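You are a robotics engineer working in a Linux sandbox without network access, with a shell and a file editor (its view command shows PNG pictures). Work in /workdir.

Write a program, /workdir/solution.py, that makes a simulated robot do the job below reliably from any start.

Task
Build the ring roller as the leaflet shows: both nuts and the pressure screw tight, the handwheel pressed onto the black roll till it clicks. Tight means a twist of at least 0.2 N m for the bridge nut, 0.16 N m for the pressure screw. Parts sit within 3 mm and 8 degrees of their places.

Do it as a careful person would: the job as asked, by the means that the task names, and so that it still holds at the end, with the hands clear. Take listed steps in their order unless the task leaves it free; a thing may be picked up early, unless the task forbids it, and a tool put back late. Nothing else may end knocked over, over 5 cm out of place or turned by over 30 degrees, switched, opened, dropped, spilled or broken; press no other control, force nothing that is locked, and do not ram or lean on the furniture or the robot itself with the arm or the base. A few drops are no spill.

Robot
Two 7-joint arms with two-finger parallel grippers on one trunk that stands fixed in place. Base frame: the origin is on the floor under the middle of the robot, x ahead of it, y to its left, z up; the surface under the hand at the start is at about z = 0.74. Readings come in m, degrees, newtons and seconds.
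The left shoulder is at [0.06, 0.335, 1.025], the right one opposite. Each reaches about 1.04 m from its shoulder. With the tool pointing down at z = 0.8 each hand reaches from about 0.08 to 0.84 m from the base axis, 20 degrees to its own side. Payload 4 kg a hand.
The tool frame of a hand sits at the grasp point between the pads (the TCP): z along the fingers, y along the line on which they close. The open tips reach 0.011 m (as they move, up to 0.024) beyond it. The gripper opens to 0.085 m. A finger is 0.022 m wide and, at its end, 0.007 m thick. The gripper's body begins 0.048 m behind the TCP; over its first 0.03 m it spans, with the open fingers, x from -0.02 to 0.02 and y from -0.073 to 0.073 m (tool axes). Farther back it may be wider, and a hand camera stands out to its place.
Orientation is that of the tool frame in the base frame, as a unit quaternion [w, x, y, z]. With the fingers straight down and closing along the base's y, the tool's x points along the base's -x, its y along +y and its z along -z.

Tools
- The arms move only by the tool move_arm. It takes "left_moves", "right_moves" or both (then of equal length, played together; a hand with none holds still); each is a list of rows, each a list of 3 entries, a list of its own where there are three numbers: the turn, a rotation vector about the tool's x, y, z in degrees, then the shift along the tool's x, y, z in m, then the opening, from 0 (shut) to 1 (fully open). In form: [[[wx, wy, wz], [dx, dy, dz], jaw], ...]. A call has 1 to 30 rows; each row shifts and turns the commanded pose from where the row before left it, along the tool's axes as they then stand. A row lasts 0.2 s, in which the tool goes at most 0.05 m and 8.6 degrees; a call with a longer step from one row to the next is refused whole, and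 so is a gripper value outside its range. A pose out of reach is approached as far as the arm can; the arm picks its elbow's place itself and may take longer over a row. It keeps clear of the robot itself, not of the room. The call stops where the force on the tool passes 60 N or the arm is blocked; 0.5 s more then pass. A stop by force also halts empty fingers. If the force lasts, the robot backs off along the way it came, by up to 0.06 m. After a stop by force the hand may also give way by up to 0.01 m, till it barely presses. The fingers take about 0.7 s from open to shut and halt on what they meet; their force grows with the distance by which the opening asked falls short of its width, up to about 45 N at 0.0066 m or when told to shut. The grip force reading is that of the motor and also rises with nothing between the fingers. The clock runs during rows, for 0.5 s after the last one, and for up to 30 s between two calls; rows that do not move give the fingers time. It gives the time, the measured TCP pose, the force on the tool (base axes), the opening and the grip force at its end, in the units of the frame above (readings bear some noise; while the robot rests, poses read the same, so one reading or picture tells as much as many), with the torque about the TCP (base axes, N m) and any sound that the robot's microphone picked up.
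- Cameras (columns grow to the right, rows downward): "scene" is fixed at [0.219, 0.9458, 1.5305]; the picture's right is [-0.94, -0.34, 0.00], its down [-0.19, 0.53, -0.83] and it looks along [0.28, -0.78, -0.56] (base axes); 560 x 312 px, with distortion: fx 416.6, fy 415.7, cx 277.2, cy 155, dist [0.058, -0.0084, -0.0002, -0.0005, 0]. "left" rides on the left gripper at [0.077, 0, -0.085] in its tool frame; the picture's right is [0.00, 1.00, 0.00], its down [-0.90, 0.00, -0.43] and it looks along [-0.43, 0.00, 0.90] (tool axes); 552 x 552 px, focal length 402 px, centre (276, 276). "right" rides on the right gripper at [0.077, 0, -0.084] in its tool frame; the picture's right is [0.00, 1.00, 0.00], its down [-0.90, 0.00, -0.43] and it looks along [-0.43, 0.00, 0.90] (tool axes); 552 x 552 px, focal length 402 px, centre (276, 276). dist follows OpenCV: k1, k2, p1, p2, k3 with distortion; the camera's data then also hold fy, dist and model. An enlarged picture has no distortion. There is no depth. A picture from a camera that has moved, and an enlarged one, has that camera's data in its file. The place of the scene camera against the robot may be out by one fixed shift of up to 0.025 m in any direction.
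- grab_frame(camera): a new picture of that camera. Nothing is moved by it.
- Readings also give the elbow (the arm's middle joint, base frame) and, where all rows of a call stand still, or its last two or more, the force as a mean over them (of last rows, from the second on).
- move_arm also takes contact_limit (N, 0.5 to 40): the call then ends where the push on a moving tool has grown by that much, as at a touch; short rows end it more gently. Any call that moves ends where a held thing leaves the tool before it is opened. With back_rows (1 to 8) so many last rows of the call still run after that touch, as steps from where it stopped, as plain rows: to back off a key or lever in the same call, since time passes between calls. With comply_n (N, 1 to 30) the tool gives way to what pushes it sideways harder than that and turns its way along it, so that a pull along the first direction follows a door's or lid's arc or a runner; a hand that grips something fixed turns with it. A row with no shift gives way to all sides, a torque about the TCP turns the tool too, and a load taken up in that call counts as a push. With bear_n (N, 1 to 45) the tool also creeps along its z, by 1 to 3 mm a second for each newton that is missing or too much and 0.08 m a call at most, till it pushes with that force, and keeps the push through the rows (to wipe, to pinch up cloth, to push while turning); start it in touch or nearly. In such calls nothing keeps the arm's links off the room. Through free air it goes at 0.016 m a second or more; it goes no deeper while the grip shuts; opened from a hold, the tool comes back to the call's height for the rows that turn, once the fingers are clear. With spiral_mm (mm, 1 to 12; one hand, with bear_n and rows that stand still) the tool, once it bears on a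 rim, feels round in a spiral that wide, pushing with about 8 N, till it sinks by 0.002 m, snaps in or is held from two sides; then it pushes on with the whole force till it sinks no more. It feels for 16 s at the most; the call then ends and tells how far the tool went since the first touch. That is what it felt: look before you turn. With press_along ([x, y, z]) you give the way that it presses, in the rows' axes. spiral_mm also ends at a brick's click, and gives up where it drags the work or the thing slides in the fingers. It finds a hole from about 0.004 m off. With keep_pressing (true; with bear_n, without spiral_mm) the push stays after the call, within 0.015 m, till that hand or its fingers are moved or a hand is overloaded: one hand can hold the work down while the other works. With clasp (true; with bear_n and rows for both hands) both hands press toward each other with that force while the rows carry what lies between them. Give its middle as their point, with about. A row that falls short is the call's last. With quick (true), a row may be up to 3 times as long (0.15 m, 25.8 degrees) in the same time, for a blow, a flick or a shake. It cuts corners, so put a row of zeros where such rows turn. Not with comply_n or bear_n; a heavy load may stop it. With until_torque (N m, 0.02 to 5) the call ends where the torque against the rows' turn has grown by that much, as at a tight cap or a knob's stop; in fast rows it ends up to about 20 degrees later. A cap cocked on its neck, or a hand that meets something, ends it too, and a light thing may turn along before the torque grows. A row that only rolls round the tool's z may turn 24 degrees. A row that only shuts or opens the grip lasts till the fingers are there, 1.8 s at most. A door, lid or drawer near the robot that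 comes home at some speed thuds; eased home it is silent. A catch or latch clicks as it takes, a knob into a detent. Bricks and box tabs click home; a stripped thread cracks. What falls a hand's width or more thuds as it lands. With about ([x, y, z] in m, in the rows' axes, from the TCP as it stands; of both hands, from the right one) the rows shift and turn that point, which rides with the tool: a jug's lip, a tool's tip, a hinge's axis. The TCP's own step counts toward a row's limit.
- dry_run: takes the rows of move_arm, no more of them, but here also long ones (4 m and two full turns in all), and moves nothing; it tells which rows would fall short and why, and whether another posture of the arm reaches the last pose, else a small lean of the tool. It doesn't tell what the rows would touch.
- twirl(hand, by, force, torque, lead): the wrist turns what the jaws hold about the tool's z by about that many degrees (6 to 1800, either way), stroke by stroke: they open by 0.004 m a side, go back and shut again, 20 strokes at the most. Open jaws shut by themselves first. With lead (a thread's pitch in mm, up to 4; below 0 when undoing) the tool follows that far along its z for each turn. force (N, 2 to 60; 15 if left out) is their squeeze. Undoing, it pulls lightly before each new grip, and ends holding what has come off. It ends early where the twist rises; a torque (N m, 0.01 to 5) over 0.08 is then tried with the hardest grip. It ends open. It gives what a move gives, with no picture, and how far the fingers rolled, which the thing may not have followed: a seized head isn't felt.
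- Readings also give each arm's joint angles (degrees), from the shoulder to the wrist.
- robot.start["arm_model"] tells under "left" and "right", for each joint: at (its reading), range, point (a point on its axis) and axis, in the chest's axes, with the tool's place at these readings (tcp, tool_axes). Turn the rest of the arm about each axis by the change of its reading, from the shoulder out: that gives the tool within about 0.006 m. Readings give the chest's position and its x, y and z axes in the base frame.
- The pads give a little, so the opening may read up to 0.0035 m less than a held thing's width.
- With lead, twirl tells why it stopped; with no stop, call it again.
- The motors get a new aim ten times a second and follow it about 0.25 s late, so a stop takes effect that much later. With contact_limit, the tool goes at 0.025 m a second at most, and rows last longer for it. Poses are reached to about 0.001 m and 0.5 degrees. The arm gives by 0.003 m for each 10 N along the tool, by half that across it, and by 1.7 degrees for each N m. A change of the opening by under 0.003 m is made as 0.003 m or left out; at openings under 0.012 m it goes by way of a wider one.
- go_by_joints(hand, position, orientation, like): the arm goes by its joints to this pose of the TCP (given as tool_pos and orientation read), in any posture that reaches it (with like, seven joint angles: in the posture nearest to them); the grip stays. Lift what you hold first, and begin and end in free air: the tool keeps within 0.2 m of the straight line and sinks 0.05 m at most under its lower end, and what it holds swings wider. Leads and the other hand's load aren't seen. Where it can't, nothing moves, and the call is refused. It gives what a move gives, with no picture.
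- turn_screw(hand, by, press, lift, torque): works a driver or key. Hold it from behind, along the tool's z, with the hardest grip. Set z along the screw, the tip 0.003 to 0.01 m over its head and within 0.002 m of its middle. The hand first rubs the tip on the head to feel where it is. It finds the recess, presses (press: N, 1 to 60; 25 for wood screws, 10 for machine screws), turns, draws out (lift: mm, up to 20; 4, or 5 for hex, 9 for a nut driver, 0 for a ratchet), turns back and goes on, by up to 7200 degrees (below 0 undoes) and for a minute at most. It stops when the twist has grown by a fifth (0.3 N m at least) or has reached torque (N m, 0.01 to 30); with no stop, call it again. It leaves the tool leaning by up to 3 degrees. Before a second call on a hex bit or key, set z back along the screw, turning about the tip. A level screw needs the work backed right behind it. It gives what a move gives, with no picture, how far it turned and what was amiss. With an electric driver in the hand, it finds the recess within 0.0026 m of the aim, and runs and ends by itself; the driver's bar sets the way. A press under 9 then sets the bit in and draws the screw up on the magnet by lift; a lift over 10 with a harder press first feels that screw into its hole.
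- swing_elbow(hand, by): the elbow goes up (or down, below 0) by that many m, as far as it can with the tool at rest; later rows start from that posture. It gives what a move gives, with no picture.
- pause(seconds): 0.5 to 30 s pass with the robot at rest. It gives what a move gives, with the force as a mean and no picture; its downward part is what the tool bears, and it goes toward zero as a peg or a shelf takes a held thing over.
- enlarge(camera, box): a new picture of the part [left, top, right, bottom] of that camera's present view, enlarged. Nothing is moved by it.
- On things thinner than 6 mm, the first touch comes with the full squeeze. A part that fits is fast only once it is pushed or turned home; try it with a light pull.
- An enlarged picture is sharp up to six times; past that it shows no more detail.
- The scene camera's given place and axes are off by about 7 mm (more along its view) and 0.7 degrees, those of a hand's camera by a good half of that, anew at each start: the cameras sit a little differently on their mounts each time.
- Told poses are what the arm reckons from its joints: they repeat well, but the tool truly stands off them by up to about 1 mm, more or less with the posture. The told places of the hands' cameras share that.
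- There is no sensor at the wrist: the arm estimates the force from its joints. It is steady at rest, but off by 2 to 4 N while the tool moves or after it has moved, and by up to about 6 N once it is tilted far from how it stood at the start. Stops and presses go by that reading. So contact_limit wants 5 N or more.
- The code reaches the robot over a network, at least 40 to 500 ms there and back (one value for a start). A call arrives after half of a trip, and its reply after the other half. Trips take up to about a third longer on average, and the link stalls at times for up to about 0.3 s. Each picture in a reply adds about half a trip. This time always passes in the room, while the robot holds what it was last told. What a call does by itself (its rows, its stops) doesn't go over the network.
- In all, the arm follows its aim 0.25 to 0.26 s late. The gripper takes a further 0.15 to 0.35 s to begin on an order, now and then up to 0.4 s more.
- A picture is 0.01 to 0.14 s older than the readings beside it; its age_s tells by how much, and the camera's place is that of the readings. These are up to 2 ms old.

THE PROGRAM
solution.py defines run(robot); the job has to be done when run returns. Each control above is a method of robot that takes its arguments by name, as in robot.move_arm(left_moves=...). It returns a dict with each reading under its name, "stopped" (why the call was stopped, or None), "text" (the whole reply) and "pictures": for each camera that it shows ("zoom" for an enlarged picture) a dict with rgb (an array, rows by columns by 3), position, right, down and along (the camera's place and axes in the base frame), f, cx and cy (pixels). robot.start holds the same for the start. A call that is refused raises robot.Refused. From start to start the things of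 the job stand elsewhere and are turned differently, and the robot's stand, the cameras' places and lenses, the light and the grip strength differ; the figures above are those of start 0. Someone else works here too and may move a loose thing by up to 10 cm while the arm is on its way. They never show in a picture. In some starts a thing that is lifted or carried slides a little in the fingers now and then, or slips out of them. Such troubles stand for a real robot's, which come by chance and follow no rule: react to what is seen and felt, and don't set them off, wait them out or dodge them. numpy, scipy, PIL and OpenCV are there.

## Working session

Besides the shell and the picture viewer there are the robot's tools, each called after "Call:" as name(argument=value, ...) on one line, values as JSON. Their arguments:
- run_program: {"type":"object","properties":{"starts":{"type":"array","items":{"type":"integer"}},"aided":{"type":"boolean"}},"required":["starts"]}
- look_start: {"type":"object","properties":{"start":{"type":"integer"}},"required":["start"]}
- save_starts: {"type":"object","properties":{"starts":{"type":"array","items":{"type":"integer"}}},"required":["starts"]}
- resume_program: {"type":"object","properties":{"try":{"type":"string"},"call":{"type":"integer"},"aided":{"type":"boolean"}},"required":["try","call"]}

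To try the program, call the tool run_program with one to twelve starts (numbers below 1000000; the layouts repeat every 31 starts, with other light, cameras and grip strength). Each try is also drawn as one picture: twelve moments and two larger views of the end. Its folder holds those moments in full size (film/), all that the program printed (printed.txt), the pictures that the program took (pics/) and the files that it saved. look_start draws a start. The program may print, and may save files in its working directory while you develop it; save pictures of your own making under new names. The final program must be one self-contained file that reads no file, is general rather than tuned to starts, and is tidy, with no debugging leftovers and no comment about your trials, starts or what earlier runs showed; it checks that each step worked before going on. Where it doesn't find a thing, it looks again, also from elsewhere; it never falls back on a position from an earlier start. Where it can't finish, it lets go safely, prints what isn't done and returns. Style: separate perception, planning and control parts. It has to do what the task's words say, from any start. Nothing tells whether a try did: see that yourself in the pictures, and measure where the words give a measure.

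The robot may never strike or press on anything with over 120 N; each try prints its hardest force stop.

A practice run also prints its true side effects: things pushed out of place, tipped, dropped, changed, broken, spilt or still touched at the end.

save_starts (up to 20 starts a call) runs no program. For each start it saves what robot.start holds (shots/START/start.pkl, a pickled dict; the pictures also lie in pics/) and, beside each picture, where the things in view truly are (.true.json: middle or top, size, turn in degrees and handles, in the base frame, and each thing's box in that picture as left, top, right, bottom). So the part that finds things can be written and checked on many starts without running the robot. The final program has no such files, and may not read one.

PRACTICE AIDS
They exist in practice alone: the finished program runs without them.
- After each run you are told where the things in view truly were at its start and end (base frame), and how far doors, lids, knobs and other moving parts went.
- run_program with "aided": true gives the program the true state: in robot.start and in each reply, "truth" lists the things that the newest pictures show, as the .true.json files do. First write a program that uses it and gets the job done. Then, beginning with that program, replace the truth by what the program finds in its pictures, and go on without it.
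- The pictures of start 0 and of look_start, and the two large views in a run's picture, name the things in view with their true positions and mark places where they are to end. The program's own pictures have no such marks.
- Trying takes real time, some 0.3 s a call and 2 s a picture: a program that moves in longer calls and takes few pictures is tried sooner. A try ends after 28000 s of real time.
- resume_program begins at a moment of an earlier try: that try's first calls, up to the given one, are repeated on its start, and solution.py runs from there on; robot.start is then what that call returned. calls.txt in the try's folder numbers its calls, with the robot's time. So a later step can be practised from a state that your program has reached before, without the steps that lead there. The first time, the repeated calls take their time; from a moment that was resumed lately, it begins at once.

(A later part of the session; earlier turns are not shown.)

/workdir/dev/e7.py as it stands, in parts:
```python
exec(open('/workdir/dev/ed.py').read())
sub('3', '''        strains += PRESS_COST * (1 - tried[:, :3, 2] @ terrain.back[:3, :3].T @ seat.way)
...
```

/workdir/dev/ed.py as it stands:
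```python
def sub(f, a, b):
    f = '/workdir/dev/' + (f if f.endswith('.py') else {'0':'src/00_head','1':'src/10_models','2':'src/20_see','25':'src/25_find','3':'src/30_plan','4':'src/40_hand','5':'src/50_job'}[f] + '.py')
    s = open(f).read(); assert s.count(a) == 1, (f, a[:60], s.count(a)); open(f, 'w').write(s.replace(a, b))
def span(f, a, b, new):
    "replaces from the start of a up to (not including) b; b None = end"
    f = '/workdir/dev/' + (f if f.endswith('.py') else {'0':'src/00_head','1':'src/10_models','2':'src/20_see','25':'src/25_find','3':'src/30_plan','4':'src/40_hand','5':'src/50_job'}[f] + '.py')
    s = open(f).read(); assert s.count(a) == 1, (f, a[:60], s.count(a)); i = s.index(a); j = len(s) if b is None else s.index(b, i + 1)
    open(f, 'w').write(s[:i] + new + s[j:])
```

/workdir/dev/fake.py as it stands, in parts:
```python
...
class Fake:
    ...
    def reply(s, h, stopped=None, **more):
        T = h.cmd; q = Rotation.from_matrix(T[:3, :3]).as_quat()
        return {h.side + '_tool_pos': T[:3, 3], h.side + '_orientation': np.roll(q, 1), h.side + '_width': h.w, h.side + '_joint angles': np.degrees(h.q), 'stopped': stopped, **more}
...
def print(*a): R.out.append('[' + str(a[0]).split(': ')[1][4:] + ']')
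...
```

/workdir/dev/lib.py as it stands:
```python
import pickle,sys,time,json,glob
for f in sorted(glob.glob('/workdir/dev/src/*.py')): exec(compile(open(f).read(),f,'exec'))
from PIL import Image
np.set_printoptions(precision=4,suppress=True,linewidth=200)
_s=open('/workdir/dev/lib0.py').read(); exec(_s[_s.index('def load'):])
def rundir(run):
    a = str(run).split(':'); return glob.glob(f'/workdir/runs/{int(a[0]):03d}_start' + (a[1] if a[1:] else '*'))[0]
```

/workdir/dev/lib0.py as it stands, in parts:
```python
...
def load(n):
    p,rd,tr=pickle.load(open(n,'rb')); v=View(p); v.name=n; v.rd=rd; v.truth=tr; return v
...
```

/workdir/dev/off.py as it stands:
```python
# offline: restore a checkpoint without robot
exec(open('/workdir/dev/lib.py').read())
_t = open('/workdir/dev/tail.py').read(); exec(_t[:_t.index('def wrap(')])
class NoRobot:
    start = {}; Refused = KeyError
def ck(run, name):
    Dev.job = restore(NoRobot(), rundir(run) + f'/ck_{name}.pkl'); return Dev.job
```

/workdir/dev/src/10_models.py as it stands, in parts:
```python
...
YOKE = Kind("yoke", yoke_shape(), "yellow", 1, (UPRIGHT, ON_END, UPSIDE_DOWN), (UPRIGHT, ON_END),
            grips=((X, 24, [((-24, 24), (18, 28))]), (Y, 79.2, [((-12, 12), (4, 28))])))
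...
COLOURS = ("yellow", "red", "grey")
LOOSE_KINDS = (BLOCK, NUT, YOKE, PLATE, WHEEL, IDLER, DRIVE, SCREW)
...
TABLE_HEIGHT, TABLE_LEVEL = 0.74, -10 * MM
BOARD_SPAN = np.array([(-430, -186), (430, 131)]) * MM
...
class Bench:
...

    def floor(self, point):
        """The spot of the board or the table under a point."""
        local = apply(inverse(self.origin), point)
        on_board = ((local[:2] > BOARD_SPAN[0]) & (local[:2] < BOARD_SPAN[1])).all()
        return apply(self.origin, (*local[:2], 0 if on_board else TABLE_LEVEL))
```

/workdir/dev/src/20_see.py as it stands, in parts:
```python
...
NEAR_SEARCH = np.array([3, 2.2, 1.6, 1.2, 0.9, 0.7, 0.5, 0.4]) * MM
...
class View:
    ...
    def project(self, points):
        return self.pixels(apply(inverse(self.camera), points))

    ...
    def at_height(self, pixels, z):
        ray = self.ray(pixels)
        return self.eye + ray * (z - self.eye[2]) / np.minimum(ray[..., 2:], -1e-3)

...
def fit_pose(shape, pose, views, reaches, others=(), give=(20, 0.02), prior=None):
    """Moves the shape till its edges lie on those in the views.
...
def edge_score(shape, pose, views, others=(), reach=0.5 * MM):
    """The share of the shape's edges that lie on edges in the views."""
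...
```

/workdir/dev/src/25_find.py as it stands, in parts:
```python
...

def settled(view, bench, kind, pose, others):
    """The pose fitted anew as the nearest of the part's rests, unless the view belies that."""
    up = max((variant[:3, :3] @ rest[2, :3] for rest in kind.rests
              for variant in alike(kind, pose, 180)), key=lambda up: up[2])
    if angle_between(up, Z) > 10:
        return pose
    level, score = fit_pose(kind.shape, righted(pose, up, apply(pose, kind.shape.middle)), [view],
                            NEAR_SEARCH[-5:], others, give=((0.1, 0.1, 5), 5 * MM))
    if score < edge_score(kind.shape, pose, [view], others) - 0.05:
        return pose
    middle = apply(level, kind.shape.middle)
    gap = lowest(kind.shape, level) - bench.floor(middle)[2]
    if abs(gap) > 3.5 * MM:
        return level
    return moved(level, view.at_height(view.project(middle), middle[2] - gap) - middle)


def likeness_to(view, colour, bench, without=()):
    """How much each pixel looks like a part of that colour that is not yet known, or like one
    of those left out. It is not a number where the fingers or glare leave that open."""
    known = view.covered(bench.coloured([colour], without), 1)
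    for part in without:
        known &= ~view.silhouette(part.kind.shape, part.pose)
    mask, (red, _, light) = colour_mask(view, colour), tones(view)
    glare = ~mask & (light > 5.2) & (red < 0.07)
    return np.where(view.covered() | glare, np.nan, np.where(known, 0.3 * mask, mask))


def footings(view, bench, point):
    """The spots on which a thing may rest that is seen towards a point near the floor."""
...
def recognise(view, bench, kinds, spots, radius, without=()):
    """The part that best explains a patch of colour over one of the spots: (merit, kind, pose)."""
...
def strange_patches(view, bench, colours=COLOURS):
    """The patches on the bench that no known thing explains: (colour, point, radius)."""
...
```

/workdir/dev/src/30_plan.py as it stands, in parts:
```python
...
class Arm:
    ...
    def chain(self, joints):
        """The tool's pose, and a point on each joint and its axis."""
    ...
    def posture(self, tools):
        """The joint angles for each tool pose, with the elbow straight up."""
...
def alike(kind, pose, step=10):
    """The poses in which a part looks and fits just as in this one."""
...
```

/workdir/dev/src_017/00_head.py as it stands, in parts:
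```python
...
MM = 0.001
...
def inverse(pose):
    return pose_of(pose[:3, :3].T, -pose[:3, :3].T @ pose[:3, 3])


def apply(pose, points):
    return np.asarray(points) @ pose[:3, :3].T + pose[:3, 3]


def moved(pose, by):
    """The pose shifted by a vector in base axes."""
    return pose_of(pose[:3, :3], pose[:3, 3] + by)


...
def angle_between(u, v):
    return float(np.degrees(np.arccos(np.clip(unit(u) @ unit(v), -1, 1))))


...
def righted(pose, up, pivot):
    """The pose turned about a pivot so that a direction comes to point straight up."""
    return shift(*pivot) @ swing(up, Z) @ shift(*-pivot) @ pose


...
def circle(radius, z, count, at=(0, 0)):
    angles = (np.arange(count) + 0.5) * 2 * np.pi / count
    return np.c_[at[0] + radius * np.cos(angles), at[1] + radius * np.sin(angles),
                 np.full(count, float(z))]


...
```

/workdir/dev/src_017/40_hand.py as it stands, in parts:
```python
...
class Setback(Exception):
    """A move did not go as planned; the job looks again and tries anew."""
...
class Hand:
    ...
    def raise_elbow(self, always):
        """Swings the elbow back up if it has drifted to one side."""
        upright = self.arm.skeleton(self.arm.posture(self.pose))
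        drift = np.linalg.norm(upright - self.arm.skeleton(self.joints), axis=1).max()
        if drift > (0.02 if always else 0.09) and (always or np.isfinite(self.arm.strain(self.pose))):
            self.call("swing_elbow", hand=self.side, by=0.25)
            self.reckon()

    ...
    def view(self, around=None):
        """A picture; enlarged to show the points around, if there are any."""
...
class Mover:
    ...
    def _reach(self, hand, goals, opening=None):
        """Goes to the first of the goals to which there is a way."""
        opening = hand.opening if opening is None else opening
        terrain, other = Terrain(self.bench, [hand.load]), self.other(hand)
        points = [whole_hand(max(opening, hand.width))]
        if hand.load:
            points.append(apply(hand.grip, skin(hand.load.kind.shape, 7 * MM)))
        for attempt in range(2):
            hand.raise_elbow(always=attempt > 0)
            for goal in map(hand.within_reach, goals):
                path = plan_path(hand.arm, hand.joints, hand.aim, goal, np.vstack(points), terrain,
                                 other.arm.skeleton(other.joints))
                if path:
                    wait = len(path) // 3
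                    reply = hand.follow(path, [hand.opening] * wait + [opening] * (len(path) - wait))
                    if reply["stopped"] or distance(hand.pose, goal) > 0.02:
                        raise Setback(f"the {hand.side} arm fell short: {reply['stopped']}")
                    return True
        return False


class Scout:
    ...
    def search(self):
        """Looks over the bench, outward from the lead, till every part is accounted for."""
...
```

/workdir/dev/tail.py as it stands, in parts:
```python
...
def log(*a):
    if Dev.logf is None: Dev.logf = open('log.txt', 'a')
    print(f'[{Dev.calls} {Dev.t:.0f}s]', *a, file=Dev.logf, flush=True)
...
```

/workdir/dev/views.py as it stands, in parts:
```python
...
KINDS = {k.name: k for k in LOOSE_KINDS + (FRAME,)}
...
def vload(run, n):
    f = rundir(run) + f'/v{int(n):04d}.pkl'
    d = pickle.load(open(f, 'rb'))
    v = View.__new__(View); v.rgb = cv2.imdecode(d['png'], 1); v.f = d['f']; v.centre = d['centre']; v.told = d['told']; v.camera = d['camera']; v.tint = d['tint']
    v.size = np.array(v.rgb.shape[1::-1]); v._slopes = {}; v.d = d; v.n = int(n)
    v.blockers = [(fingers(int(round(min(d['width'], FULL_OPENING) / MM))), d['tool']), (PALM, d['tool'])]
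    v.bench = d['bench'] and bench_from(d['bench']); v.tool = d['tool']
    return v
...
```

View /workdir/dev/m1.png

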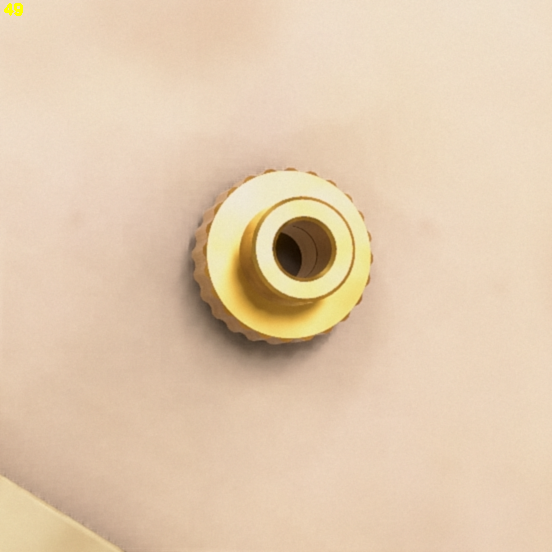

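```bash
cd /workdir && grep -h -E "\] locate v" runs/01[67]_start*/log.txt | grep -v -E "tilt (0/0|90/90)" | cut -c1-200 | head -30; echo; grep -h -E "\] locate v" runs/01[67]_start*/log.txt | grep -E "nut|plate" | grep -E "tilt (0/0|90/90)" | cut -c1-200 | head -12
```

```text
[128 291s] locate v128 0.86 bearing block moved [0.41 0.73 0.06] 0.1d | truth bearing block d[1.68 0.42 0.24] tilt 180/0 (0.1s)
[216 502s] locate v216 0.86 yoke moved [ 4.51 -0.4   2.62] 10.5d | truth pressure yoke d[-0.58 -0.29  0.74] tilt 9/9 (0.8s)
[218 506s] locate v218 0.83 yoke moved [-0.05  0.16  0.22] 0.3d | truth pressure yoke d[-0.68 -0.07  0.94] tilt 10/9 (0.1s)
[241 702s] locate v241 0.50 pressure screw moved [-1.58  0.51  3.06] 0.7d | truth pressure screw d[-0.02 -1.08 -0.26] tilt 75/75 (0.5s)
[259 740s] locate v259 0.52 pressure screw moved [ 0.8   3.25 -0.54] 10.0d | truth pressure screw d[-0.26 -0.72 -0.26] tilt 75/75 (0.5s)
[263 753s] locate v263 0.50 pressure screw moved [ 0.13 -0.02  0.01] 0.1d | truth pressure screw d[-0.15 -0.78 -0.24] tilt 75/75 (0.6s)
[275 779s] locate v275 0.53 pressure screw moved [-0.36  1.22 -0.32] 5.4d | truth pressure screw d[-0.95 -0.78 -0.24] tilt 75/75 (0.6s)
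[278 784s] locate v278 0.52 pressure screw moved [ 0.28 -0.17  0.03] 0.1d | truth pressure screw d[-0.68 -0.99 -0.21] tilt 75/75 (0.6s)
[395 1154s] locate v395 0.75 handwheel moved [ 0.37 -0.55  0.54] 0.9d | truth handwheel d[-1.44 -0.47 -0.45] tilt 91/90 (0.1s)
[240 733s] locate v240 0.48 pressure screw moved [-1.35 -0.56  2.1 ] 2.1d | truth pressure screw d[-0.74 -0.65 -1.3 ] tilt 91/91 (0.6s)
[251 762s] locate v251 0.72 pressure screw moved [-2.62  3.19  1.57] 1.7d | truth pressure screw d[-1.02  1.62  0.99] tilt 75/75 (0.1s)
[175 386s] locate v175 0.91 bearing block moved [-0.48 -0.24  1.  ] 1.1d | truth bearing block d[0.08 0.6  1.18] tilt 29/30 (0.1s)
[194 433s] locate v194 0.81 yoke moved [0.6  0.21 0.73] 0.4d | truth pressure yoke d[-0.25 -0.17  0.2 ] tilt 9/9 (0.1s)
[218 486s] locate v218 0.64 bridge nut moved [-0.2   0.54 -0.35] 1.7d | truth bridge nut d[ 0.48 -2.84 -0.78] tilt 12/0 (0.7s)
[293 964s] locate v293 0.37 pressure screw moved [0.35 0.77 3.28] 0.6d | truth pressure screw d[-0.31 -0.46 -0.29] tilt 87/87 (0.8s)
[304 993s] locate v304 0.73 pressure screw moved [ 1.19 -2.33  0.01] 0.9d | truth pressure screw d[ 1.16 -3.07 -0.19] tilt 75/75 (0.1s)
[170 342s] locate v170 0.90 bearing block moved [ 0.65 -0.36  0.34] 0.1d | truth bearing block d[0.46 1.33 0.67] tilt 35/34 (0.2s)
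[205 425s] locate v205 0.82 yoke moved [-0.31 -0.77  0.24] 1.9d | truth pressure yoke d[-1.87  0.74 -1.17] tilt 7/9 (0.1s)
[299 936s] locate v299 0.48 pressure screw moved [ 1.06 -2.6   2.66] 3.9d | truth pressure screw d[-1.08  0.42 -0.93] tilt 74/75 (0.6s)
[301 939s] locate v301 0.49 pressure screw moved [-0.28 -0.03  0.98] 0.7d | truth pressure screw d[-1.45  0.3  -0.3 ] tilt 75/75 (0.7s)
[349 1220s] locate v349 0.73 handwheel moved [ 0.52  0.2  -0.81] 2.4d | truth handwheel d[ 0.7  -0.61 -1.32] tilt 89/91 (0.1s)
[319 1002s] locate v319 0.73 pressure screw moved [0.09 1.84 3.4 ] 1.0d | truth pressure screw d[-1.18  0.83  0.41] tilt 70/70 (0.3s)
[188 494s] locate v188 0.84 yoke moved [1.01 1.17 2.23] 9.2d | truth pressure yoke d[ 0.23  0.21 -0.09] tilt 9/9 (0.2s)
[190 501s] locate v190 0.80 yoke moved [-0.32  0.03  0.67] 0.2d | truth pressure yoke d[-0.11  0.19  0.58] tilt 9/9 (0.1s)
[77 193s] locate v77 0.85 bearing block moved [0.58 0.13 0.95] 0.4d | truth bearing block d[ 0.27 -0.04  1.84] tilt 30/30 (0.1s)

[229 530s] locate v229 0.84 bridge plate moved [ 1.65 -0.09  1.11] 0.1d | truth bridge plate d[-0.23  0.14  0.84] tilt 0/0 (0.1s)
[104 201s] locate v104 0.85 bridge plate moved [ 0.53 -1.41  1.36] 0.1d | truth bridge plate d[0.59 0.06 0.98] tilt 0/0 (0.1s)
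[114 220s] locate v114 0.87 bridge plate moved [-0.64  1.71 -1.04] 3.8d | truth bridge plate d[ 0.97 -0.24 -0.07] tilt 0/0 (0.1s)
[125 241s] locate v125 0.72 bridge nut moved [-0.32 -1.42  0.01] 0.0d | truth bridge nut d[-0.11 -0.12  0.03] tilt 0/0 (0.1s)
[175 466s] locate v175 0.79 bridge nut moved [-0.57 -0.31  0.03] 0.0d | truth bridge nut d[-0.18  0.27  0.06] tilt 0/0 (0.1s)
[124 245s] locate v124 0.84 bridge plate moved [ 0.7  -2.07  1.13] 0.2d | truth bridge plate d[ 0.02 -1.5   0.74] tilt 0/0 (0.1s)
[133 266s] locate v133 0.82 bridge plate moved [0.99 4.62 0.2 ] 1.1d | truth bridge plate d[1.   1.08 0.94] tilt 0/0 (0.2s)
[144 287s] locate v144 0.63 bridge nut moved [-0.84  0.4  -0.02] 0.0d | truth bridge nut d[-0.58  1.82 -0.05] tilt 0/0 (0.6s)
[190 503s] locate v190 0.69 bridge nut moved [-2.11 -3.62  6.02] 7.0d | truth bridge nut d[-0.56  0.9  -0.02] tilt 0/0 (0.4s)
[192 506s] locate v192 0.66 bridge nut moved [ 0.03  0.08 -0.01] 0.0d | truth bridge nut d[-0.54  0.98 -0.03] tilt 0/0 (0.5s)
[241 560s] locate v241 0.89 bridge plate moved [0.68 0.3  0.  ] 0.0d | truth bridge plate d[ 0.1  -0.14 -0.43] tilt 0/0 (0.1s)
[252 585s] locate v252 0.66 bridge nut moved [ 0.46  0.45 -0.  ] 0.0d | truth bridge nut d[0.68 0.21 0.02] tilt 0/0 (0.8s)
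```

```bash
cd /workdir && cat > /tmp/e.py <<'EOF'
exec(open('/workdir/dev/ed.py').read())
span('25', 'def settled(', 'def likeness_to(', '''def levelled(view, kind, pose, others):
    """The pose fitted anew as the nearest of the part's rests, unless the view belies that."""
    up = max((variant[:3, :3] @ rest[2, :3] for rest in kind.rests
              for variant in alike(kind, pose, 180)), key=lambda up: up[2])
    if angle_between(up, Z) > 16:
        return pose
    level, score = fit_pose(kind.shape, righted(pose, up, apply(pose, kind.shape.middle)), [view],
                            NEAR_SEARCH[-6:], others, give=((0.1, 0.1, 5), 5 * MM))
    return level if score > edge_score(kind.shape, pose, [view], others) - 0.05 else pose


def settled(view, bench, kind, pose, others):
    """The levelled pose, moved along the line of sight onto the board or the table, unless the
    part lies higher, on something else."""
    pose = levelled(view, kind, pose, others)
    middle, corners = apply(pose, kind.shape.middle), apply(pose, kind.shape.corners)
    foot = corners[corners[:, 2] < corners[:, 2].min() + 0.5 * MM].mean(0)
    gap = min((corners[:, 2].min() - bench.floor(foot + aside)[2] for aside in circle(4 * MM, 0, 4)),
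              key=abs)
    if gap > 3.5 * MM:
        return pose
    return moved(pose, view.at_height(view.project(middle), middle[2] - gap) - middle)


''')
EOF
python3 /tmp/e.py; cat dev/t21.py dev/t22.py; ls -la dev/recs.pkl
```

```text
__name__='x'; exec(open('/workdir/dev/views.py').read())
import re, collections
def vec(s): return np.array(s.split(), float)
D=[]
for f in sorted(glob.glob('/workdir/runs/01[2-7]_start*/log.txt')):
    run=re.sub(r'.*/0(\d+)_start(\d+)/.*', r'\1:\2', f)
    for l in open(f):
        m=re.search(r'recognise v(\d+) ([\d.]+) ([a-z ]+) \[(.*?)\] z\[(.*?)\] x\[(.*?)\] \| truth ([a-z ]+) d\[(.*?)\]', l)
        if m: D.append(dict(run=run,n=int(m[1]),merit=float(m[2]),kind=m[3],p=vec(m[4]),z=vec(m[5]),x=vec(m[6]),truth=m[7],d=np.linalg.norm(vec(m[8]))))
pickle.dump(D,open('/workdir/dev/recs.pkl','wb'))
for k in KINDS:
    R=[d for d in D if d['kind']==k]
    ok=lambda d: d['d']<12 and d['truth'].split()[-1]==k.split()[-1] or k=='screw stand' and np.linalg.norm(d['p'][:2]-(195,-95))<8
    t=sorted(d['merit'] for d in R if ok(d)); fa=sorted(((d['merit'],d['run'],d['n']) for d in R if not ok(d)),reverse=True)
    if t: print(k,len(t),'true low',t[:6],'med',np.median(t),'| false',len(fa),fa[:9])
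__name__='x'; exec(open('/workdir/dev/views.py').read())
D=pickle.load(open('/workdir/dev/recs.pkl','rb'))
out=[]
for d in D:
    if d['kind'] not in ('idler roll','drive roll','pressure screw') or d['merit']<0.2 or int(d['run'][:2])<14: continue
    try: v=vload(d['run'],d['n'])
    except Exception as e: continue
    k=KINDS[d['kind']]; b=v.bench
    z=unit(d['z']); x=unit(d['x']-z*(z@d['x'])); pose=b.origin@pose_of(np.array([x,np.cross(z,x),z]).T,d['p']/1000)
    wo=[p for p in b.parts if p.kind.colour=='grey' and distance(p.pose,pose)<0.02]
    others=b.bodies(wo)
    pose,score=fit_pose(k.shape,pose,[v],NEAR_SEARCH[-3:],others)
    L=likeness_to(v,'grey',b,wo); inside=v.silhouette(k.shape,pose)
    w=2*int(2*MM*v.scale(pose[:3,3]))+3; ring=(cv2.dilate(inside.astype(np.uint8),np.ones((w,w)))>0)&~inside
    body=v.silhouette(Solid([p for p in k.shape.pieces if p[:,0].max()>0.012]),pose); free=~v.covered(); light=tones(v)[2]
    shaft=inside&~body&free; body&=free
    c=[np.percentile(light[shaft],q)-np.percentile(light[body],q) if shaft.any() and body.any() else np.nan for q in (50,75,90)]
    out.append((d['truth'] if d['d']<12 else 'false',d['kind'],d['run'],d['n'],d['merit'],score,mean_of(L,inside),mean_of(L,ring),*c,v.shows(v.project(apply(pose,k.shape.corners))).mean()))
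pickle.dump(out,open('/workdir/dev/greys.pkl','wb'))
np.set_printoptions(precision=2)
for t in ('idler roll','drive roll','pressure screw','false'):
    A=np.array([o[4:] for o in out if o[0]==t]); print(t,len(A),'merit score in ring c50 c75 c90 shown'); print(np.nanpercentile(A,[0,5,50,95,100],axis=0))
for o in out:
    if o[0]=='false' or o[0]=='pressure screw' and o[4]<.45: print(o[:4],np.array(o[4:]))
-rw-r--r-- 1 agent agent 205284 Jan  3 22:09 dev/recs.pkl
```

```bash
cd /workdir && cat > dev/t24.py <<'EOF'
# regression of recognise on stored survey close-ups: t24.py part nparts [colour]
__name__='x'; exec(open('/workdir/dev/views.py').read())
np.set_printoptions(precision=1)
D=pickle.load(open('/workdir/dev/recs.pkl','rb')); seen=set(); k0,kn=map(int,sys.argv[1:3]); cols=sys.argv[3:] or COLOURS
D=[d for d in D if int(d['run'][:2])>=16 and d['kind'] in KINDS and KINDS[d['kind']].colour in cols and (d['run'],d['n']) not in seen and not seen.add((d['run'],d['n']))]
for d in D[k0::kn]:
    v=vload(d['run'],d['n']); b=v.bench; col=KINDS[d['kind']].colour
    if v.d['load'] or v.f<450: continue
    level=b.origin[2,3]+.012; mid=v.at_height(v.size/2,level)
    b.parts=[p for p in b.parts if p.seat or np.linalg.norm(apply(p.pose,p.kind.shape.middle)-apply(b.origin,d['p']/1000))>.035 or p.kind.colour!=col]
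    P=strange_patches(v,b,[col])
    if not P: print(d['run'],d['n'],d['kind'],d['merit'],'nopatch'); continue
    _,point,radius=min(P,key=lambda p:np.linalg.norm(p[1]-mid)); t=time.time()
    m,k,pose=recognise(v,b,[k for k in LOOSE_KINDS if k.colour==col],footings(v,b,point),radius)
    if k is None: print(d['run'],d['n'],d['kind'],d['merit'],'none'); continue
    T=v.d['truth']; T=[t for t in (T['things'] if isinstance(T,dict) else T) if 'centre' in t]; c=apply(pose,k.shape.middle); tr=min(T,key=lambda t:np.linalg.norm(c-t['centre']))
    e=(c-tr['centre'])*1000; ok=tr['name'].split()[-1]==k.name.split()[-1] and tr['name'][0]==k.name[0] or k is YOKE and 'yoke' in tr['name']
    print(d['run'],d['n'],d['kind'],d['merit'],'->',k.name,f'{m:.2f}','OK' if ok and np.linalg.norm(e)<6 else 'BAD',tr['name'],e,f'tilt {angle_between(pose[:3,2],Z):.0f}/{tr.get("tilt")} {time.time()-t:.1f}s',flush=True)
EOF
(timeout 570 python3 dev/t24.py 0 2 grey > /tmp/a0.txt 2>&1 & timeout 570 python3 dev/t24.py 1 2 grey > /tmp/a1.txt 2>&1; wait); cat /tmp/a0.txt /tmp/a1.txt | grep -c OK;  cat /tmp/a0.txt /tmp/a1.txt | grep -v OK; cat /tmp/a0.txt /tmp/a1.txt | grep OK | sed -E 's/.*-> ([a-z ]+) ([0-9.]+) OK.*/\1 \2/' | sort | awk '{k=$1; a[k]=a[k]" "$3} END{for(k in a) print k, a[k]}'
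```

```text
173
16:19 290 pressure screw 0.6 nopatch
17:14 39 pressure screw 0.25 -> pressure screw 0.30 BAD drive roll [-15.2 -16.7  -7.5] tilt 90/90 1.1s
17:14 64 drive roll 0.01 -> idler roll 0.01 BAD bridge nut [-17.4 163.6  -2.1] tilt 90/0 1.8s
17:14 102 pressure screw 0.09 -> pressure screw 0.10 BAD idler roll [-10.1  46.7  -7.5] tilt 90/90 2.1s
17:14 157 idler roll 0.01 -> idler roll 0.01 BAD bridge nut [ 9.  57.7 -2.1] tilt 90/0 1.5s
17:14 207 pressure screw 0.03 -> pressure screw 0.04 BAD green work t-shirt [ -74.6 -113.4  -27.5] tilt 90/None 1.3s
17:14 228 pressure screw 0.06 -> idler roll 0.06 BAD bridge nut [-120.3  -72.    -2.1] tilt 90/0 1.4s
17:14 234 drive roll 0.03 -> drive roll 0.05 BAD bridge nut [-96.6 -40.2  17.5] tilt 135/0 1.3s
17:16 43 drive roll 0.09 -> pressure screw 0.06 BAD idler roll [127.6  -4.4  -1.5] tilt 140/90 1.3s
17:17 53 pressure screw 0.03 nopatch
17:24 118 pressure screw 0.09 -> pressure screw 0.24 BAD bearing block [-100.7    8.1    6. ] tilt 88/0 1.2s
17:24 175 pressure screw 0.1 -> pressure screw 0.09 BAD roller frame [ 61.4  47.6 -30.9] tilt 136/0 3.4s
17:24 177 pressure screw 0.09 -> pressure screw 0.07 BAD roller frame [ 29.8  85.6 -46.5] tilt 90/0 6.4s
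17:24 199 pressure screw 0.11 -> pressure screw 0.11 BAD bearing block [113.5 114.8   0.9] tilt 99/0 1.3s
17:9 42 pressure screw 0.08 nopatch
16:0 40 pressure screw 0.1 -> pressure screw 0.08 BAD bridge nut [-1.  -4.6 21.8] tilt 157/0 1.2s
16:2 287 pressure screw 0.57 nopatch
17:14 103 pressure screw 0.25 -> pressure screw 0.11 BAD idler roll [-15.4 -39.   -7.5] tilt 90/90 5.2s
17:14 119 pressure screw 0.15 -> pressure screw 0.12 BAD idler roll [9.  4.  5.2] tilt 44/90 1.2s
17:14 231 drive roll 0.05 -> pressure screw 0.07 BAD bridge nut [-106.7  -18.7   -4.5] tilt 90/0 1.2s
17:17 52 pressure screw 0.08 nopatch
17:18 42 pressure screw 0.11 nopatch
17:24 117 pressure screw 0.07 -> pressure screw 0.08 BAD bearing block [-77.9   4.2  12.7] tilt 46/0 1.4s
17:24 151 pressure screw 0.18 -> pressure screw 0.17 BAD bearing block [-58.9  27.   22.4] tilt 138/0 4.2s
17:24 176 idler roll 0.25 -> idler roll 0.25 BAD bearing block [154.2 113.9  -1.1] tilt 90/0 1.4s
17:24 196 pressure screw 0.13 -> pressure screw 0.08 BAD bearing block [-34.   40.2  15.1] tilt 38/0 2.6s
17:27 37 pressure screw 0.14 -> pressure screw 0.12 BAD roller frame [-29.3   3.  -47.2] tilt 88/0 3.0s
17:27 43 pressure screw 0.63 -> pressure screw 0.71 BAD pressure screw [-1.6 -1.1 -7.4] tilt 71/70 1.1s
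idler  0.44 0.47 0.47 0.50 0.50 0.51 0.51 0.52 0.52 0.52 0.53 0.53 0.53 0.53 0.53 0.53 0.54 0.54 0.54 0.54 0.54 0.54 0.54 0.55 0.55 0.55 0.55 0.55 0.55 0.56 0.56 0.56 0.56 0.56 0.57 0.57 0.57 0.57 0.57 0.57 0.57 0.57 0.57 0.57 0.58 0.58 0.59 0.59 0.59 0.59 0.59 0.59 0.59 0.59 0.59 0.60 0.60 0.60 0.60 0.60 0.60 0.61 0.61 0.61 0.61 0.62 0.62 0.62 0.62 0.62 0.63 0.63 0.63 0.63 0.63 0.63 0.63 0.63 0.64 0.64 0.64 0.64 0.64 0.64 0.64 0.64 0.65 0.65 0.65 0.65 0.65 0.65 0.65 0.66 0.66 0.66 0.66 0.68 0.69 0.71 0.71 0.73 0.75
drive  0.32 0.44 0.55 0.56 0.60 0.62 0.62 0.63 0.64 0.65 0.65 0.65 0.65 0.65 0.65 0.65 0.66 0.66 0.66 0.67 0.67 0.68 0.68 0.69 0.69 0.69 0.69 0.70 0.70 0.70 0.70 0.71 0.71 0.72 0.72 0.72 0.72 0.72 0.73 0.73 0.74 0.75 0.75 0.76 0.77
pressure  0.48 0.52 0.53 0.53 0.54 0.55 0.55 0.56 0.59 0.60 0.60 0.61 0.61 0.64 0.64 0.64 0.67 0.68 0.68 0.68 0.69 0.70 0.70 0.73 0.73
```

```bash
cd /workdir && grep -E "recognise v43 " runs/017_start27/log.txt; python3 dev/views.py p 17:27 43; (timeout 500 python3 dev/t24.py 0 2 yellow red > /tmp/a0.txt 2>&1 & timeout 500 python3 dev/t24.py 1 2 yellow red > /tmp/a1.txt 2>&1; wait); cat /tmp/a0.txt /tmp/a1.txt | grep -c OK;  cat /tmp/a0.txt /tmp/a1.txt | grep -v OK;  cat /tmp/a0.txt /tmp/a1.txt | grep OK | grep -v -E "tilt (0/0|90/90|90/91|89/90|91/90)" | cut -c1-150
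```

```text
[43 85s] recognise v43 0.63 pressure screw [438.89 -22.72  -2.58] z[-0.49  0.81  0.33] x[-0.16  0.29 -0.94] | truth pressure screw d[-1.02 -0.43 -4.1 ] tilt 71/70 (5.2s)
216
16:0 32 yoke 0.43 -> yoke 0.55 BAD pressure yoke [ 6.2  0.7 10.7] tilt 11/9 1.8s
16:2 31 bearing block 0.25 -> bearing block 0.25 BAD pressure yoke [ -6.2 -32.5  10.8] tilt 71/0 2.1s
17:14 50 bridge nut 0.44 nopatch
17:18 54 bridge nut 0.15 -> bridge nut 0.13 BAD idler roll [-43.7  -4.6 -11.9] tilt 66/90 2.2s
17:11 252 bridge nut 0.69 nopatch
17:18 28 bridge nut 0.17 -> bridge nut 0.18 BAD idler roll [-35.7   9.6 -10.8] tilt 90/90 1.9s
17:28 42 bridge nut 0.58 nopatch
16:0 38 bearing block 0.86 -> bearing block 0.86 OK bearing block [ 1.2 -0.3  0.2] tilt 180/0 0.4s
16:0 216 yoke 0.86 -> yoke 0.86 OK pressure yoke [-0.7 -0.2  0.5] tilt 9/9 1.7s
16:0 240 bridge plate 0.89 -> bridge plate 0.89 OK bridge plate [-0.6 -0.9 -0.3] tilt 174/175 0.3s
16:17 58 yoke 0.75 -> yoke 0.75 OK pressure yoke [-0.7 -0.2  0.3] tilt 9/9 1.7s
17:17 26 yoke 0.75 -> yoke 0.75 OK pressure yoke [-0.6 -0.6  0.4] tilt 9/9 1.7s
17:18 34 yoke 0.78 -> yoke 0.78 OK pressure yoke [-1.3  2.  -0.1] tilt 9/9 0.3s
17:3 45 bridge nut 0.63 -> bridge nut 0.63 OK bridge nut [1.  1.4 0.7] tilt 6/0 1.7s
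17:3 188 yoke 0.84 -> yoke 0.82 OK pressure yoke [ 0.3  0.3 -0. ] tilt 9/9 0.2s
17:6 26 yoke 0.83 -> yoke 0.84 OK pressure yoke [-0.6  1.6 -0.2] tilt 9/9 1.8s
17:6 49 bridge nut 0.53 -> bridge nut 0.53 OK bridge nut [0.5 1.2 0.1] tilt 180/180 2.0s
17:9 51 yoke 0.78 -> yoke 0.78 OK pressure yoke [-1.1 -0.   0.8] tilt 88/90 0.5s
16:0 237 bridge plate 0.89 -> bridge plate 0.85 OK bridge plate [ 0.1 -0.5 -0.5] tilt 175/175 1.5s
16:0 243 bridge plate 0.82 -> bridge plate 0.82 OK bridge plate [-0.6 -0.1 -1.3] tilt 180/175 0.3s
16:2 53 bridge nut 0.64 -> bridge nut 0.63 OK bridge nut [1.1 2.6 0.8] tilt 7/0 1.7s
17:16 26 bearing block 0.85 -> bearing block 0.85 OK bearing block [ 0.6  0.8 -0.4] tilt 31/30 2.0s
17:16 51 bridge plate 0.73 -> bridge plate 0.72 OK bridge plate [-0.3 -0.1 -0.7] tilt 14/14 0.4s
17:18 35 bearing block 0.86 -> bearing block 0.86 OK bearing block [ 0.1  1.7 -0.4] tilt 35/34 2.0s
17:28 46 bearing block 0.82 -> bearing block 0.82 OK bearing block [-1.9  1.3  1.5] tilt 86/90 0.3s
17:3 52 yoke 0.74 -> yoke 0.74 OK pressure yoke [ 0.9  0.5 -2.1] tilt 0/9 0.3s
17:9 52 bearing block 0.81 -> bearing block 0.81 OK bearing block [-0.3 -0.3  0.5] tilt 31/31 2.0s
```

View /workdir/dev/m1.png

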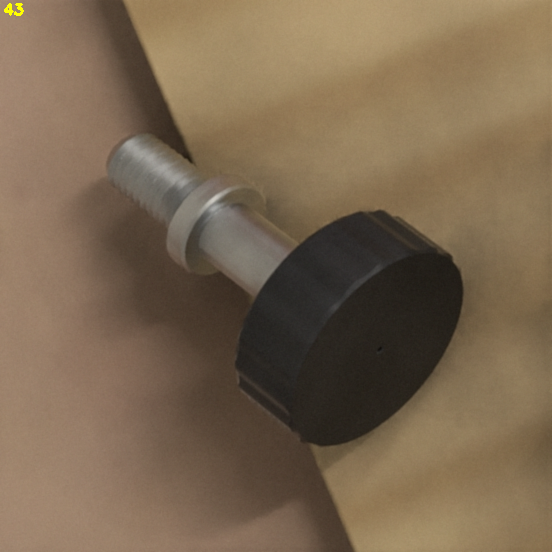

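```bash
cd /workdir && cat > /tmp/e.py <<'EOF'
exec(open('/workdir/dev/ed.py').read())
span('25', '    foot = corners[', '    if gap > 3.5', '''    gap = (corners - bench.floor(corners, inset=4 * MM))[:, 2].min()
''')
span('1', '    def floor(self', None, '''    def floor(self, points, inset=0.0):
        """The spots under points, on the table or on the board, less an inset at its edge."""
        local = apply(inverse(self.origin), points)
        inside = (local[..., :2] > BOARD_SPAN[0] + inset) & (local[..., :2] < BOARD_SPAN[1] - inset)
        local[..., 2] = np.where(inside.all(-1), 0, TABLE_LEVEL)
        return apply(self.origin, local)

''')
sub('4', '''                        raise Setback(f"the {hand.side} arm fell short: {reply['stopped']}")
                    return True''', '''                        raise Setback(f"the {hand.side} arm fell short: {reply['stopped']}")
                    hand.raise_elbow(always=False)
                    return True''')
sub('4', '(0.02 if always else 0.09)', '(0.02 if always else 0.06)')
EOF
python3 /tmp/e.py; grep -h -c swing_elbow runs/017_start*/log.txt | tr '\n' ' '; grep -h -B1 -A1 swing_elbow runs/017_start18/log.txt | cut -c1-210 | head -40; grep -h " twirl " runs/017_start*/log.txt | cut -c1-330 | sed -e "s/{'by.*lead': 1.25}//" | head -24
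```

```text
45 43 1 24 7 37 10 45 38 41 5 25 [15 43s] calibrate 2 mount [ 0.46  0.35 -0.06] [-3.97  0.14  0.06] frame [704.14 -38.66 750.1 ] yaw -89.25 (0.1s)
[16 45s]     swing_elbow l 0 {'by': 0.25} p [0.6549, 0.0073, 0.9888] F [-0.5, -0.8, 0.0] T [-0.09, 0.1, 0.08] w 0.0852 q [ 20  42 -17  60  13  62  84]  {'left hand out of reach, approached as far as the arm can
[17 52s]     move_arm l 30  p [0.6455, 0.0473, 0.9681] F [0.4, -1.8, -1.0] T [-0.22, 0.1, -0.01] w 0.0852 q [ 24  35  17  84 -50  49 -87]  
--
[133 261s] LEG idler roll right cost 6.4 w 38 from [274.8   58.42  24.85] z[-0.  1. -0.] x[-0. -0. -1.] to left idler tilts 0 10
[134 264s]     swing_elbow r 0 {'by': 0.25} p [0.6752, -0.0954, 0.8502] F [1.2, -0.1, -0.6] T [0.05, 0.29, 0.05] w 0.0364 q [  3  55 -10  64 -26  59  96]  {'right hand out of reach, approached as far as the arm
[135 268s]     move_arm r 14  p [0.765, -0.3118, 0.8584] F [-0.1, -0.6, 0.2] T [0.0, 0.03, 0.02] w 0.0544 q [  5  69  21  24 -20  89   4]  
--
[179 361s] LEG bearing block right cost 3.0 w 19 from [   0.   -130.62    0.  ] z[ 0. -0.  1.] x[-0.71 -0.71  0.  ] to front middle block tilts 10 10
[180 363s]     swing_elbow l 0 {'by': 0.25} p [0.5657, -0.0486, 0.8036] F [0.6, 0.3, -1.7] T [-0.18, -0.16, -0.12] w 0.0472 q [  64   73    8   54   50   81 -127]  {'left hand out of reach, approached as far as
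[181 368s]     move_arm l 21  p [0.3722, 0.5092, 1.0514] F [0.1, -1.4, -0.5] T [0.04, 0.13, 0.05] w 0.0472 q [-42   8 -14  97   2  75  -2]  
--
[268 725s]     move_arm l 20  p [0.371, 0.5093, 1.0505] F [-0.3, 0.3, 1.0] T [-0.1, 0.06, 0.03] w 0.044 q [-22   7   9  98  -1  75   2]  
[269 727s]     swing_elbow r 0 {'by': 0.25} p [0.3984, -0.453, 1.0484] F [-0.9, -0.1, -0.2] T [0.04, 0.0, -0.12] w 0.0416 q [22 10 50 99 -8 75 10]  {'right hand out of reach, approached as far as the arm can': 
[270 731s]     move_arm r 16  p [0.6749, -0.0596, 0.9404] F [-1.1, -0.5, -1.5] T [0.15, 0.0, -0.09] w 0.0416 q [ 27  58  15  32 -13  91  64]  
--
[291 893s] locate_seated v291 bridge nut 0.69 short 1.6 (0.2s)
[292 896s]     swing_elbow r 0 {'by': 0.25} p [0.674, -0.0595, 0.9336] F [-0.9, -1.2, -1.5] T [0.23, -0.04, -0.07] w 0.0436 q [ 30  58  24  33 -21  91  67]  {'right hand out of reach, approached as far as the a
[293 897s]     move_arm r 2  p [0.6742, -0.0591, 0.9267] F [-0.7, -0.9, 0.6] T [0.19, -0.19, -0.13] w 0.0436 q [ 30  59  24  34 -21  90  67]  
--
[333 1168s]         off [ 0.09 -0.6  -0.1 ] 0.00d
[334 1169s]     swing_elbow r 0 {'by': 0.25} p [0.605, -0.4134, 0.8179] F [0.6, 0.3, -1.3] T [0.01, 0.0, -0.07] w 0.0576 q [ -1  41  25 103 -60  37  65]  {'right hand out of reach, approached as far as the arm 
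[335 1172s]     move_arm r 14  p [0.5987, -0.04, 0.8328] F [-0.7, -0.3, 0.2] T [-0.02, -0.03, -0.06] w 0.0576 q [ 59  49  45  90 -38  37  -2]  
--
[345 1209s] LEG handwheel left cost 0.9 w 58 from [ -0.98 -73.21  66.31] z[ 0.    1.   -0.03] x[ 0.17 -0.03 -0.98] to handwheel tilts 20 20
[346 1211s]     swing_elbow r 0 {'by': 0.25} p [0.644, -0.039, 0.8703] F [-0.2, -0.6, -0.4] T [0.19, -0.25, -0.06] w 0.0752 q [ 46  45  26  80 -13  40 -21]  {'right hand out of reach, approached as far as the a
[347 1216s]     move_arm r 16  p [0.4, -0.453, 1.0503] F [-0.8, -1.2, -0.8] T [0.12, -0.13, -0.09] w 0.0752 q [ 8  8 32 98 -4 75  6]  
[266 681s]     twirl l 0  p [0.552, 0.4718, 0.9027] F [1.1, -0.6, -1.5] T [0.17, 0.14, 0.07] w 0.0412 q [-42  44 -47  84  34  67 173]  {'fingers rolled': 980.0, 'strokes': 6}
[412 935s]     twirl l 0  p [0.606, 0.3918, 0.9024] F [0.3, 1.3, -2.0] T [-0.18, -0.05, -0.02] w 0.0408 q [-30  47 -46  76  33  70 167]  {'fingers rolled': 970.0, 'strokes': 6}
[236 595s]     twirl l 0  p [0.7071, 0.0095, 0.9032] F [0.6, 0.6, -0.8] T [-0.14, 0.05, 0.02] w 0.0408 q [ 25  70 -10  13   8  94 149]  {'fingers rolled': 930.0, 'strokes': 6}
[242 676s]     twirl l 0  p [0.7078, 0.0094, 0.8946] F [0.0, 0.5, -1.4] T [-0.22, -0.01, -0.07] w 0.0404 q [ 23  69 -21  18  20  91 157]  {'fingers rolled': 940.0, 'strokes': 6}
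[248 719s]     twirl l 0  p [0.708, 0.0095, 0.8961] F [0.4, 1.0, -0.3] T [-0.25, 0.08, -0.03] w 0.0416 q [ 21  72 -46  15  43  94  10] the twist at the wrist rose to the torque asked for {'fingers rolled': 310.0, 'strokes': 4}
[267 824s]     twirl r 0  p [0.6507, -0.0321, 0.9004] F [1.4, 0.4, 0.7] T [-0.1, 0.11, 0.03] w 0.0408 q [  36   57   29   44  -25   83 -160]  {'fingers rolled': 950.0, 'strokes': 6}
[278 907s]     twirl r 0  p [0.6504, -0.0328, 0.8974] F [-1.0, 0.3, 0.0] T [-0.03, -0.15, 0.02] w 0.0412 q [  37   58   32   44  -28   83 -168]  {'fingers rolled': 960.0, 'strokes': 6}
[289 954s]     twirl r 0  p [0.6504, -0.0322, 0.8966] F [0.0, 0.4, 0.5] T [-0.2, 0.07, 0.0] w 0.0412 q [ 32  57  17  43 -14  82 -18] the twist at the wrist rose to the torque asked for {'fingers rolled': 243.0, 'strokes': 4}
[318 1089s]     twirl r 0  p [0.6786, -0.0121, 0.9234] F [2.0, 0.4, -1.0] T [0.03, 0.39, 0.0] w 0.0504 q [  30   65   16   20  -14   95 -158]  {'fingers rolled': 940.0, 'strokes': 6}
[242 568s]     twirl r 0  p [0.7319, -0.0203, 0.9042] F [-0.1, -1.0, -1.0] T [0.2, -0.08, 0.01] w 0.0408 q [  25   71    7   10   -7   93 -149]  {'fingers rolled': 930.0, 'strokes': 6}
[248 648s]     twirl r 0  p [0.7317, -0.0201, 0.9006] F [-0.4, -1.4, 0.5] T [0.16, 0.01, 0.0] w 0.0408 q [  30   68   32   20  -29   88 -155]  {'fingers rolled': 940.0, 'strokes': 6}
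[254 691s]     twirl r 0  p [0.7318, -0.0193, 0.8978] F [0.2, -0.5, 0.4] T [0.06, -0.04, -0.06] w 0.0416 q [ 32  70  52  18 -48  92  -3] the twist at the wrist rose to the torque asked for {'fingers rolled': 285.0, 'strokes': 4}
[274 800s]     twirl r 0  p [0.6742, -0.0591, 0.9009] F [-0.3, -1.6, -0.1] T [0.27, 0.01, -0.08] w 0.0412 q [  31   60   27   37  -24   87 -162]  {'fingers rolled': 950.0, 'strokes': 6}
[284 881s]     twirl r 0  p [0.674, -0.0589, 0.8983] F [-0.9, -1.1, -0.5] T [0.16, -0.1, -0.05] w 0.0408 q [  33   60   32   40  -27   85 -160]  {'fingers rolled': 950.0, 'strokes': 6}
[295 929s]     twirl r 0  p [0.6741, -0.0588, 0.8967] F [1.1, -0.4, -0.5] T [0.07, 0.15, -0.03] w 0.0412 q [ 28  58  15  40 -12  82  29] the twist at the wrist rose to the torque asked for {'fingers rolled': 269.0, 'strokes': 4}
[314 1031s]     twirl r 0  p [0.7046, -0.0383, 0.9244] F [-0.9, -0.7, 0.2] T [0.18, -0.16, 0.01] w 0.0508 q [  26   67   12   14  -11   97 -159]  {'fingers rolled': 940.0, 'strokes': 6}
[320 1111s]     twirl r 0  p [0.7037, -0.0394, 0.9221] F [0.1, -1.3, -1.1] T [0.2, -0.07, -0.12] w 0.0508 q [  27   66   18   17  -16   96 -158]  {'fingers rolled': 940.0, 'strokes': 6}
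[326 1154s]     twirl r 0  p [0.7039, -0.0388, 0.9189] F [-0.1, -0.5, -0.1] T [0.15, 0.01, -0.03] w 0.0504 q [ 30  67  40  18 -37  97  36] the twist at the wrist rose to the torque asked for {'fingers rolled': 258.0, 'strokes': 4}
[224 606s]     twirl r 0  p [0.5357, -0.512, 0.9021] F [0.2, 0.4, 0.9] T [0.04, -0.02, 0.05] w 0.0408 q [  10   43   56   88  -38   69 -169]  {'fingers rolled': 980.0, 'strokes': 6}
[261 646s]     twirl l 0  p [0.5245, -0.1153, 0.8998] F [0.1, 1.6, 0.2] T [-0.08, -0.02, 0.22] w 0.0412 q [ 31  58 -38  48  32  82 155]  {'fingers rolled': 950.0, 'strokes': 6}
[272 729s]     twirl l 0  p [0.5243, -0.1154, 0.8979] F [-0.8, 0.9, -0.8] T [-0.11, -0.25, 0.29] w 0.0409 q [ 30  58 -40  49  34  82 165]  {'fingers rolled': 960.0, 'strokes': 6}
[283 775s]     twirl l 0  p [0.5246, -0.1155, 0.8969] F [-0.3, 0.7, -0.2] T [-0.04, 0.0, 0.07] w 0.0409 q [ 35  56 -26  49  22  79  17] the twist at the wrist rose to the torque asked for {'fingers rolled': 253.0, 'strokes': 4}
[301 879s]     twirl r 0  p [0.4603, -0.1492, 0.9018] F [-1.5, 0.1, -1.4] T [-0.08, -0.08, 0.04] w 0.0412 q [  64   38   62  102  -37   64 -176]  {'fingers rolled': 990.0, 'strokes': 6}
[308 960s]     twirl r 0  p [0.461, -0.1495, 0.8986] F [-1.1, 0.1, -0.3] T [0.04, -0.05, 0.02] w 0.0412 q [  62   37   60  102  -36   63 -175]  {'fingers rolled': 990.0, 'strokes': 6}
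```

```bash
cd /workdir && cat > dev/t25.py <<'EOF'
exec(open('/workdir/dev/off.py').read())
import re
J=ck('17:18','survey'); out=[]
for f in sorted(glob.glob('/workdir/runs/01[67]_start*/log.txt')):
    last={}
    for l in open(f):
        m=re.search(r'\]\s+(\w+) ([lr]) \d+ .* q \[(.*?)\]',l)
        if not m: continue
        q=np.radians(np.array(m[3].split(),float)); a=J.hands[m[2]=='r'].arm
        if m[1]=='swing_elbow' and m[2] in last:
            T,p,_=a.chain(q); up=a.chain(a.posture(T))[1][3]; p0=a.chain(last[m[2]])[1][3]
            if abs(q[6])<2.4 and abs(q[4])<1.7: out.append((np.linalg.norm(p0-up),np.linalg.norm(p[3]-up),up[2]-p0[2],up[2]-p[3][2],np.degrees(q[3])/1000,np.degrees(q[1])/1000))
        last[m[2]]=q
out=np.unique(np.round(np.array(out)*1000).astype(int),axis=0); print(len(out)); print(' | '.join(' '.join(map(str,o)) for o in out[::2]))
EOF
python3 dev/t25.py; grep -h swing_elbow runs/017_start18/log.txt | head -3 | cut -c100-500
```

```text
93
26 26 1 1 98 8 | 53 10 6 0 98 27 | 60 60 4 4 99 10 | 88 78 10 10 95 44 | 90 34 23 3 85 46 | 94 41 22 4 83 38 | 95 40 18 3 69 64 | 96 41 18 3 71 63 | 96 54 17 5 81 49 | 97 50 23 6 68 35 | 98 5 26 0 71 49 | 98 73 16 8 112 32 | 100 39 29 5 60 42 | 100 45 21 5 88 35 | 102 37 15 2 99 30 | 102 49 23 5 102 38 | 103 9 22 0 73 62 | 103 41 41 7 45 53 | 104 66 21 8 79 54 | 106 19 28 1 79 49 | 107 48 19 3 102 28 | 108 23 26 2 82 43 | 108 60 19 7 115 35 | 111 49 32 5 62 55 | 114 24 30 1 68 62 | 115 4 32 0 78 49 | 116 27 58 2 33 58 | 119 28 37 3 64 55 | 119 41 33 4 96 42 | 120 48 32 6 72 36 | 121 55 31 7 93 42 | 123 75 22 8 117 34 | 128 3 36 0 77 38 | 128 30 28 1 97 41 | 128 78 25 9 103 41 | 129 82 25 9 108 28 | 131 57 34 7 84 30 | 135 46 57 5 50 69 | 139 65 33 8 104 28 | 141 31 41 2 96 40 | 144 45 50 6 76 50 |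 148 49 51 6 78 50 | 150 51 29 3 99 10 | 158 53 45 6 113 34 | 164 45 61 5 72 36 | 167 73 43 9 106 18 | 179 44 56 3 92 38
0.1, 0.08] w 0.0852 q [ 20  42 -17  60  13  62  84]  {'left hand out of reach, approached as far as the arm can': 'row 1'}
, 0.29, 0.05] w 0.0364 q [  3  55 -10  64 -26  59  96]  {'right hand out of reach, approached as far as the arm can': 'row 1'}
, -0.16, -0.12] w 0.0472 q [  64   73    8   54   50   81 -127]  {'left hand out of reach, approached as far as the arm can': 'row 1'}
```

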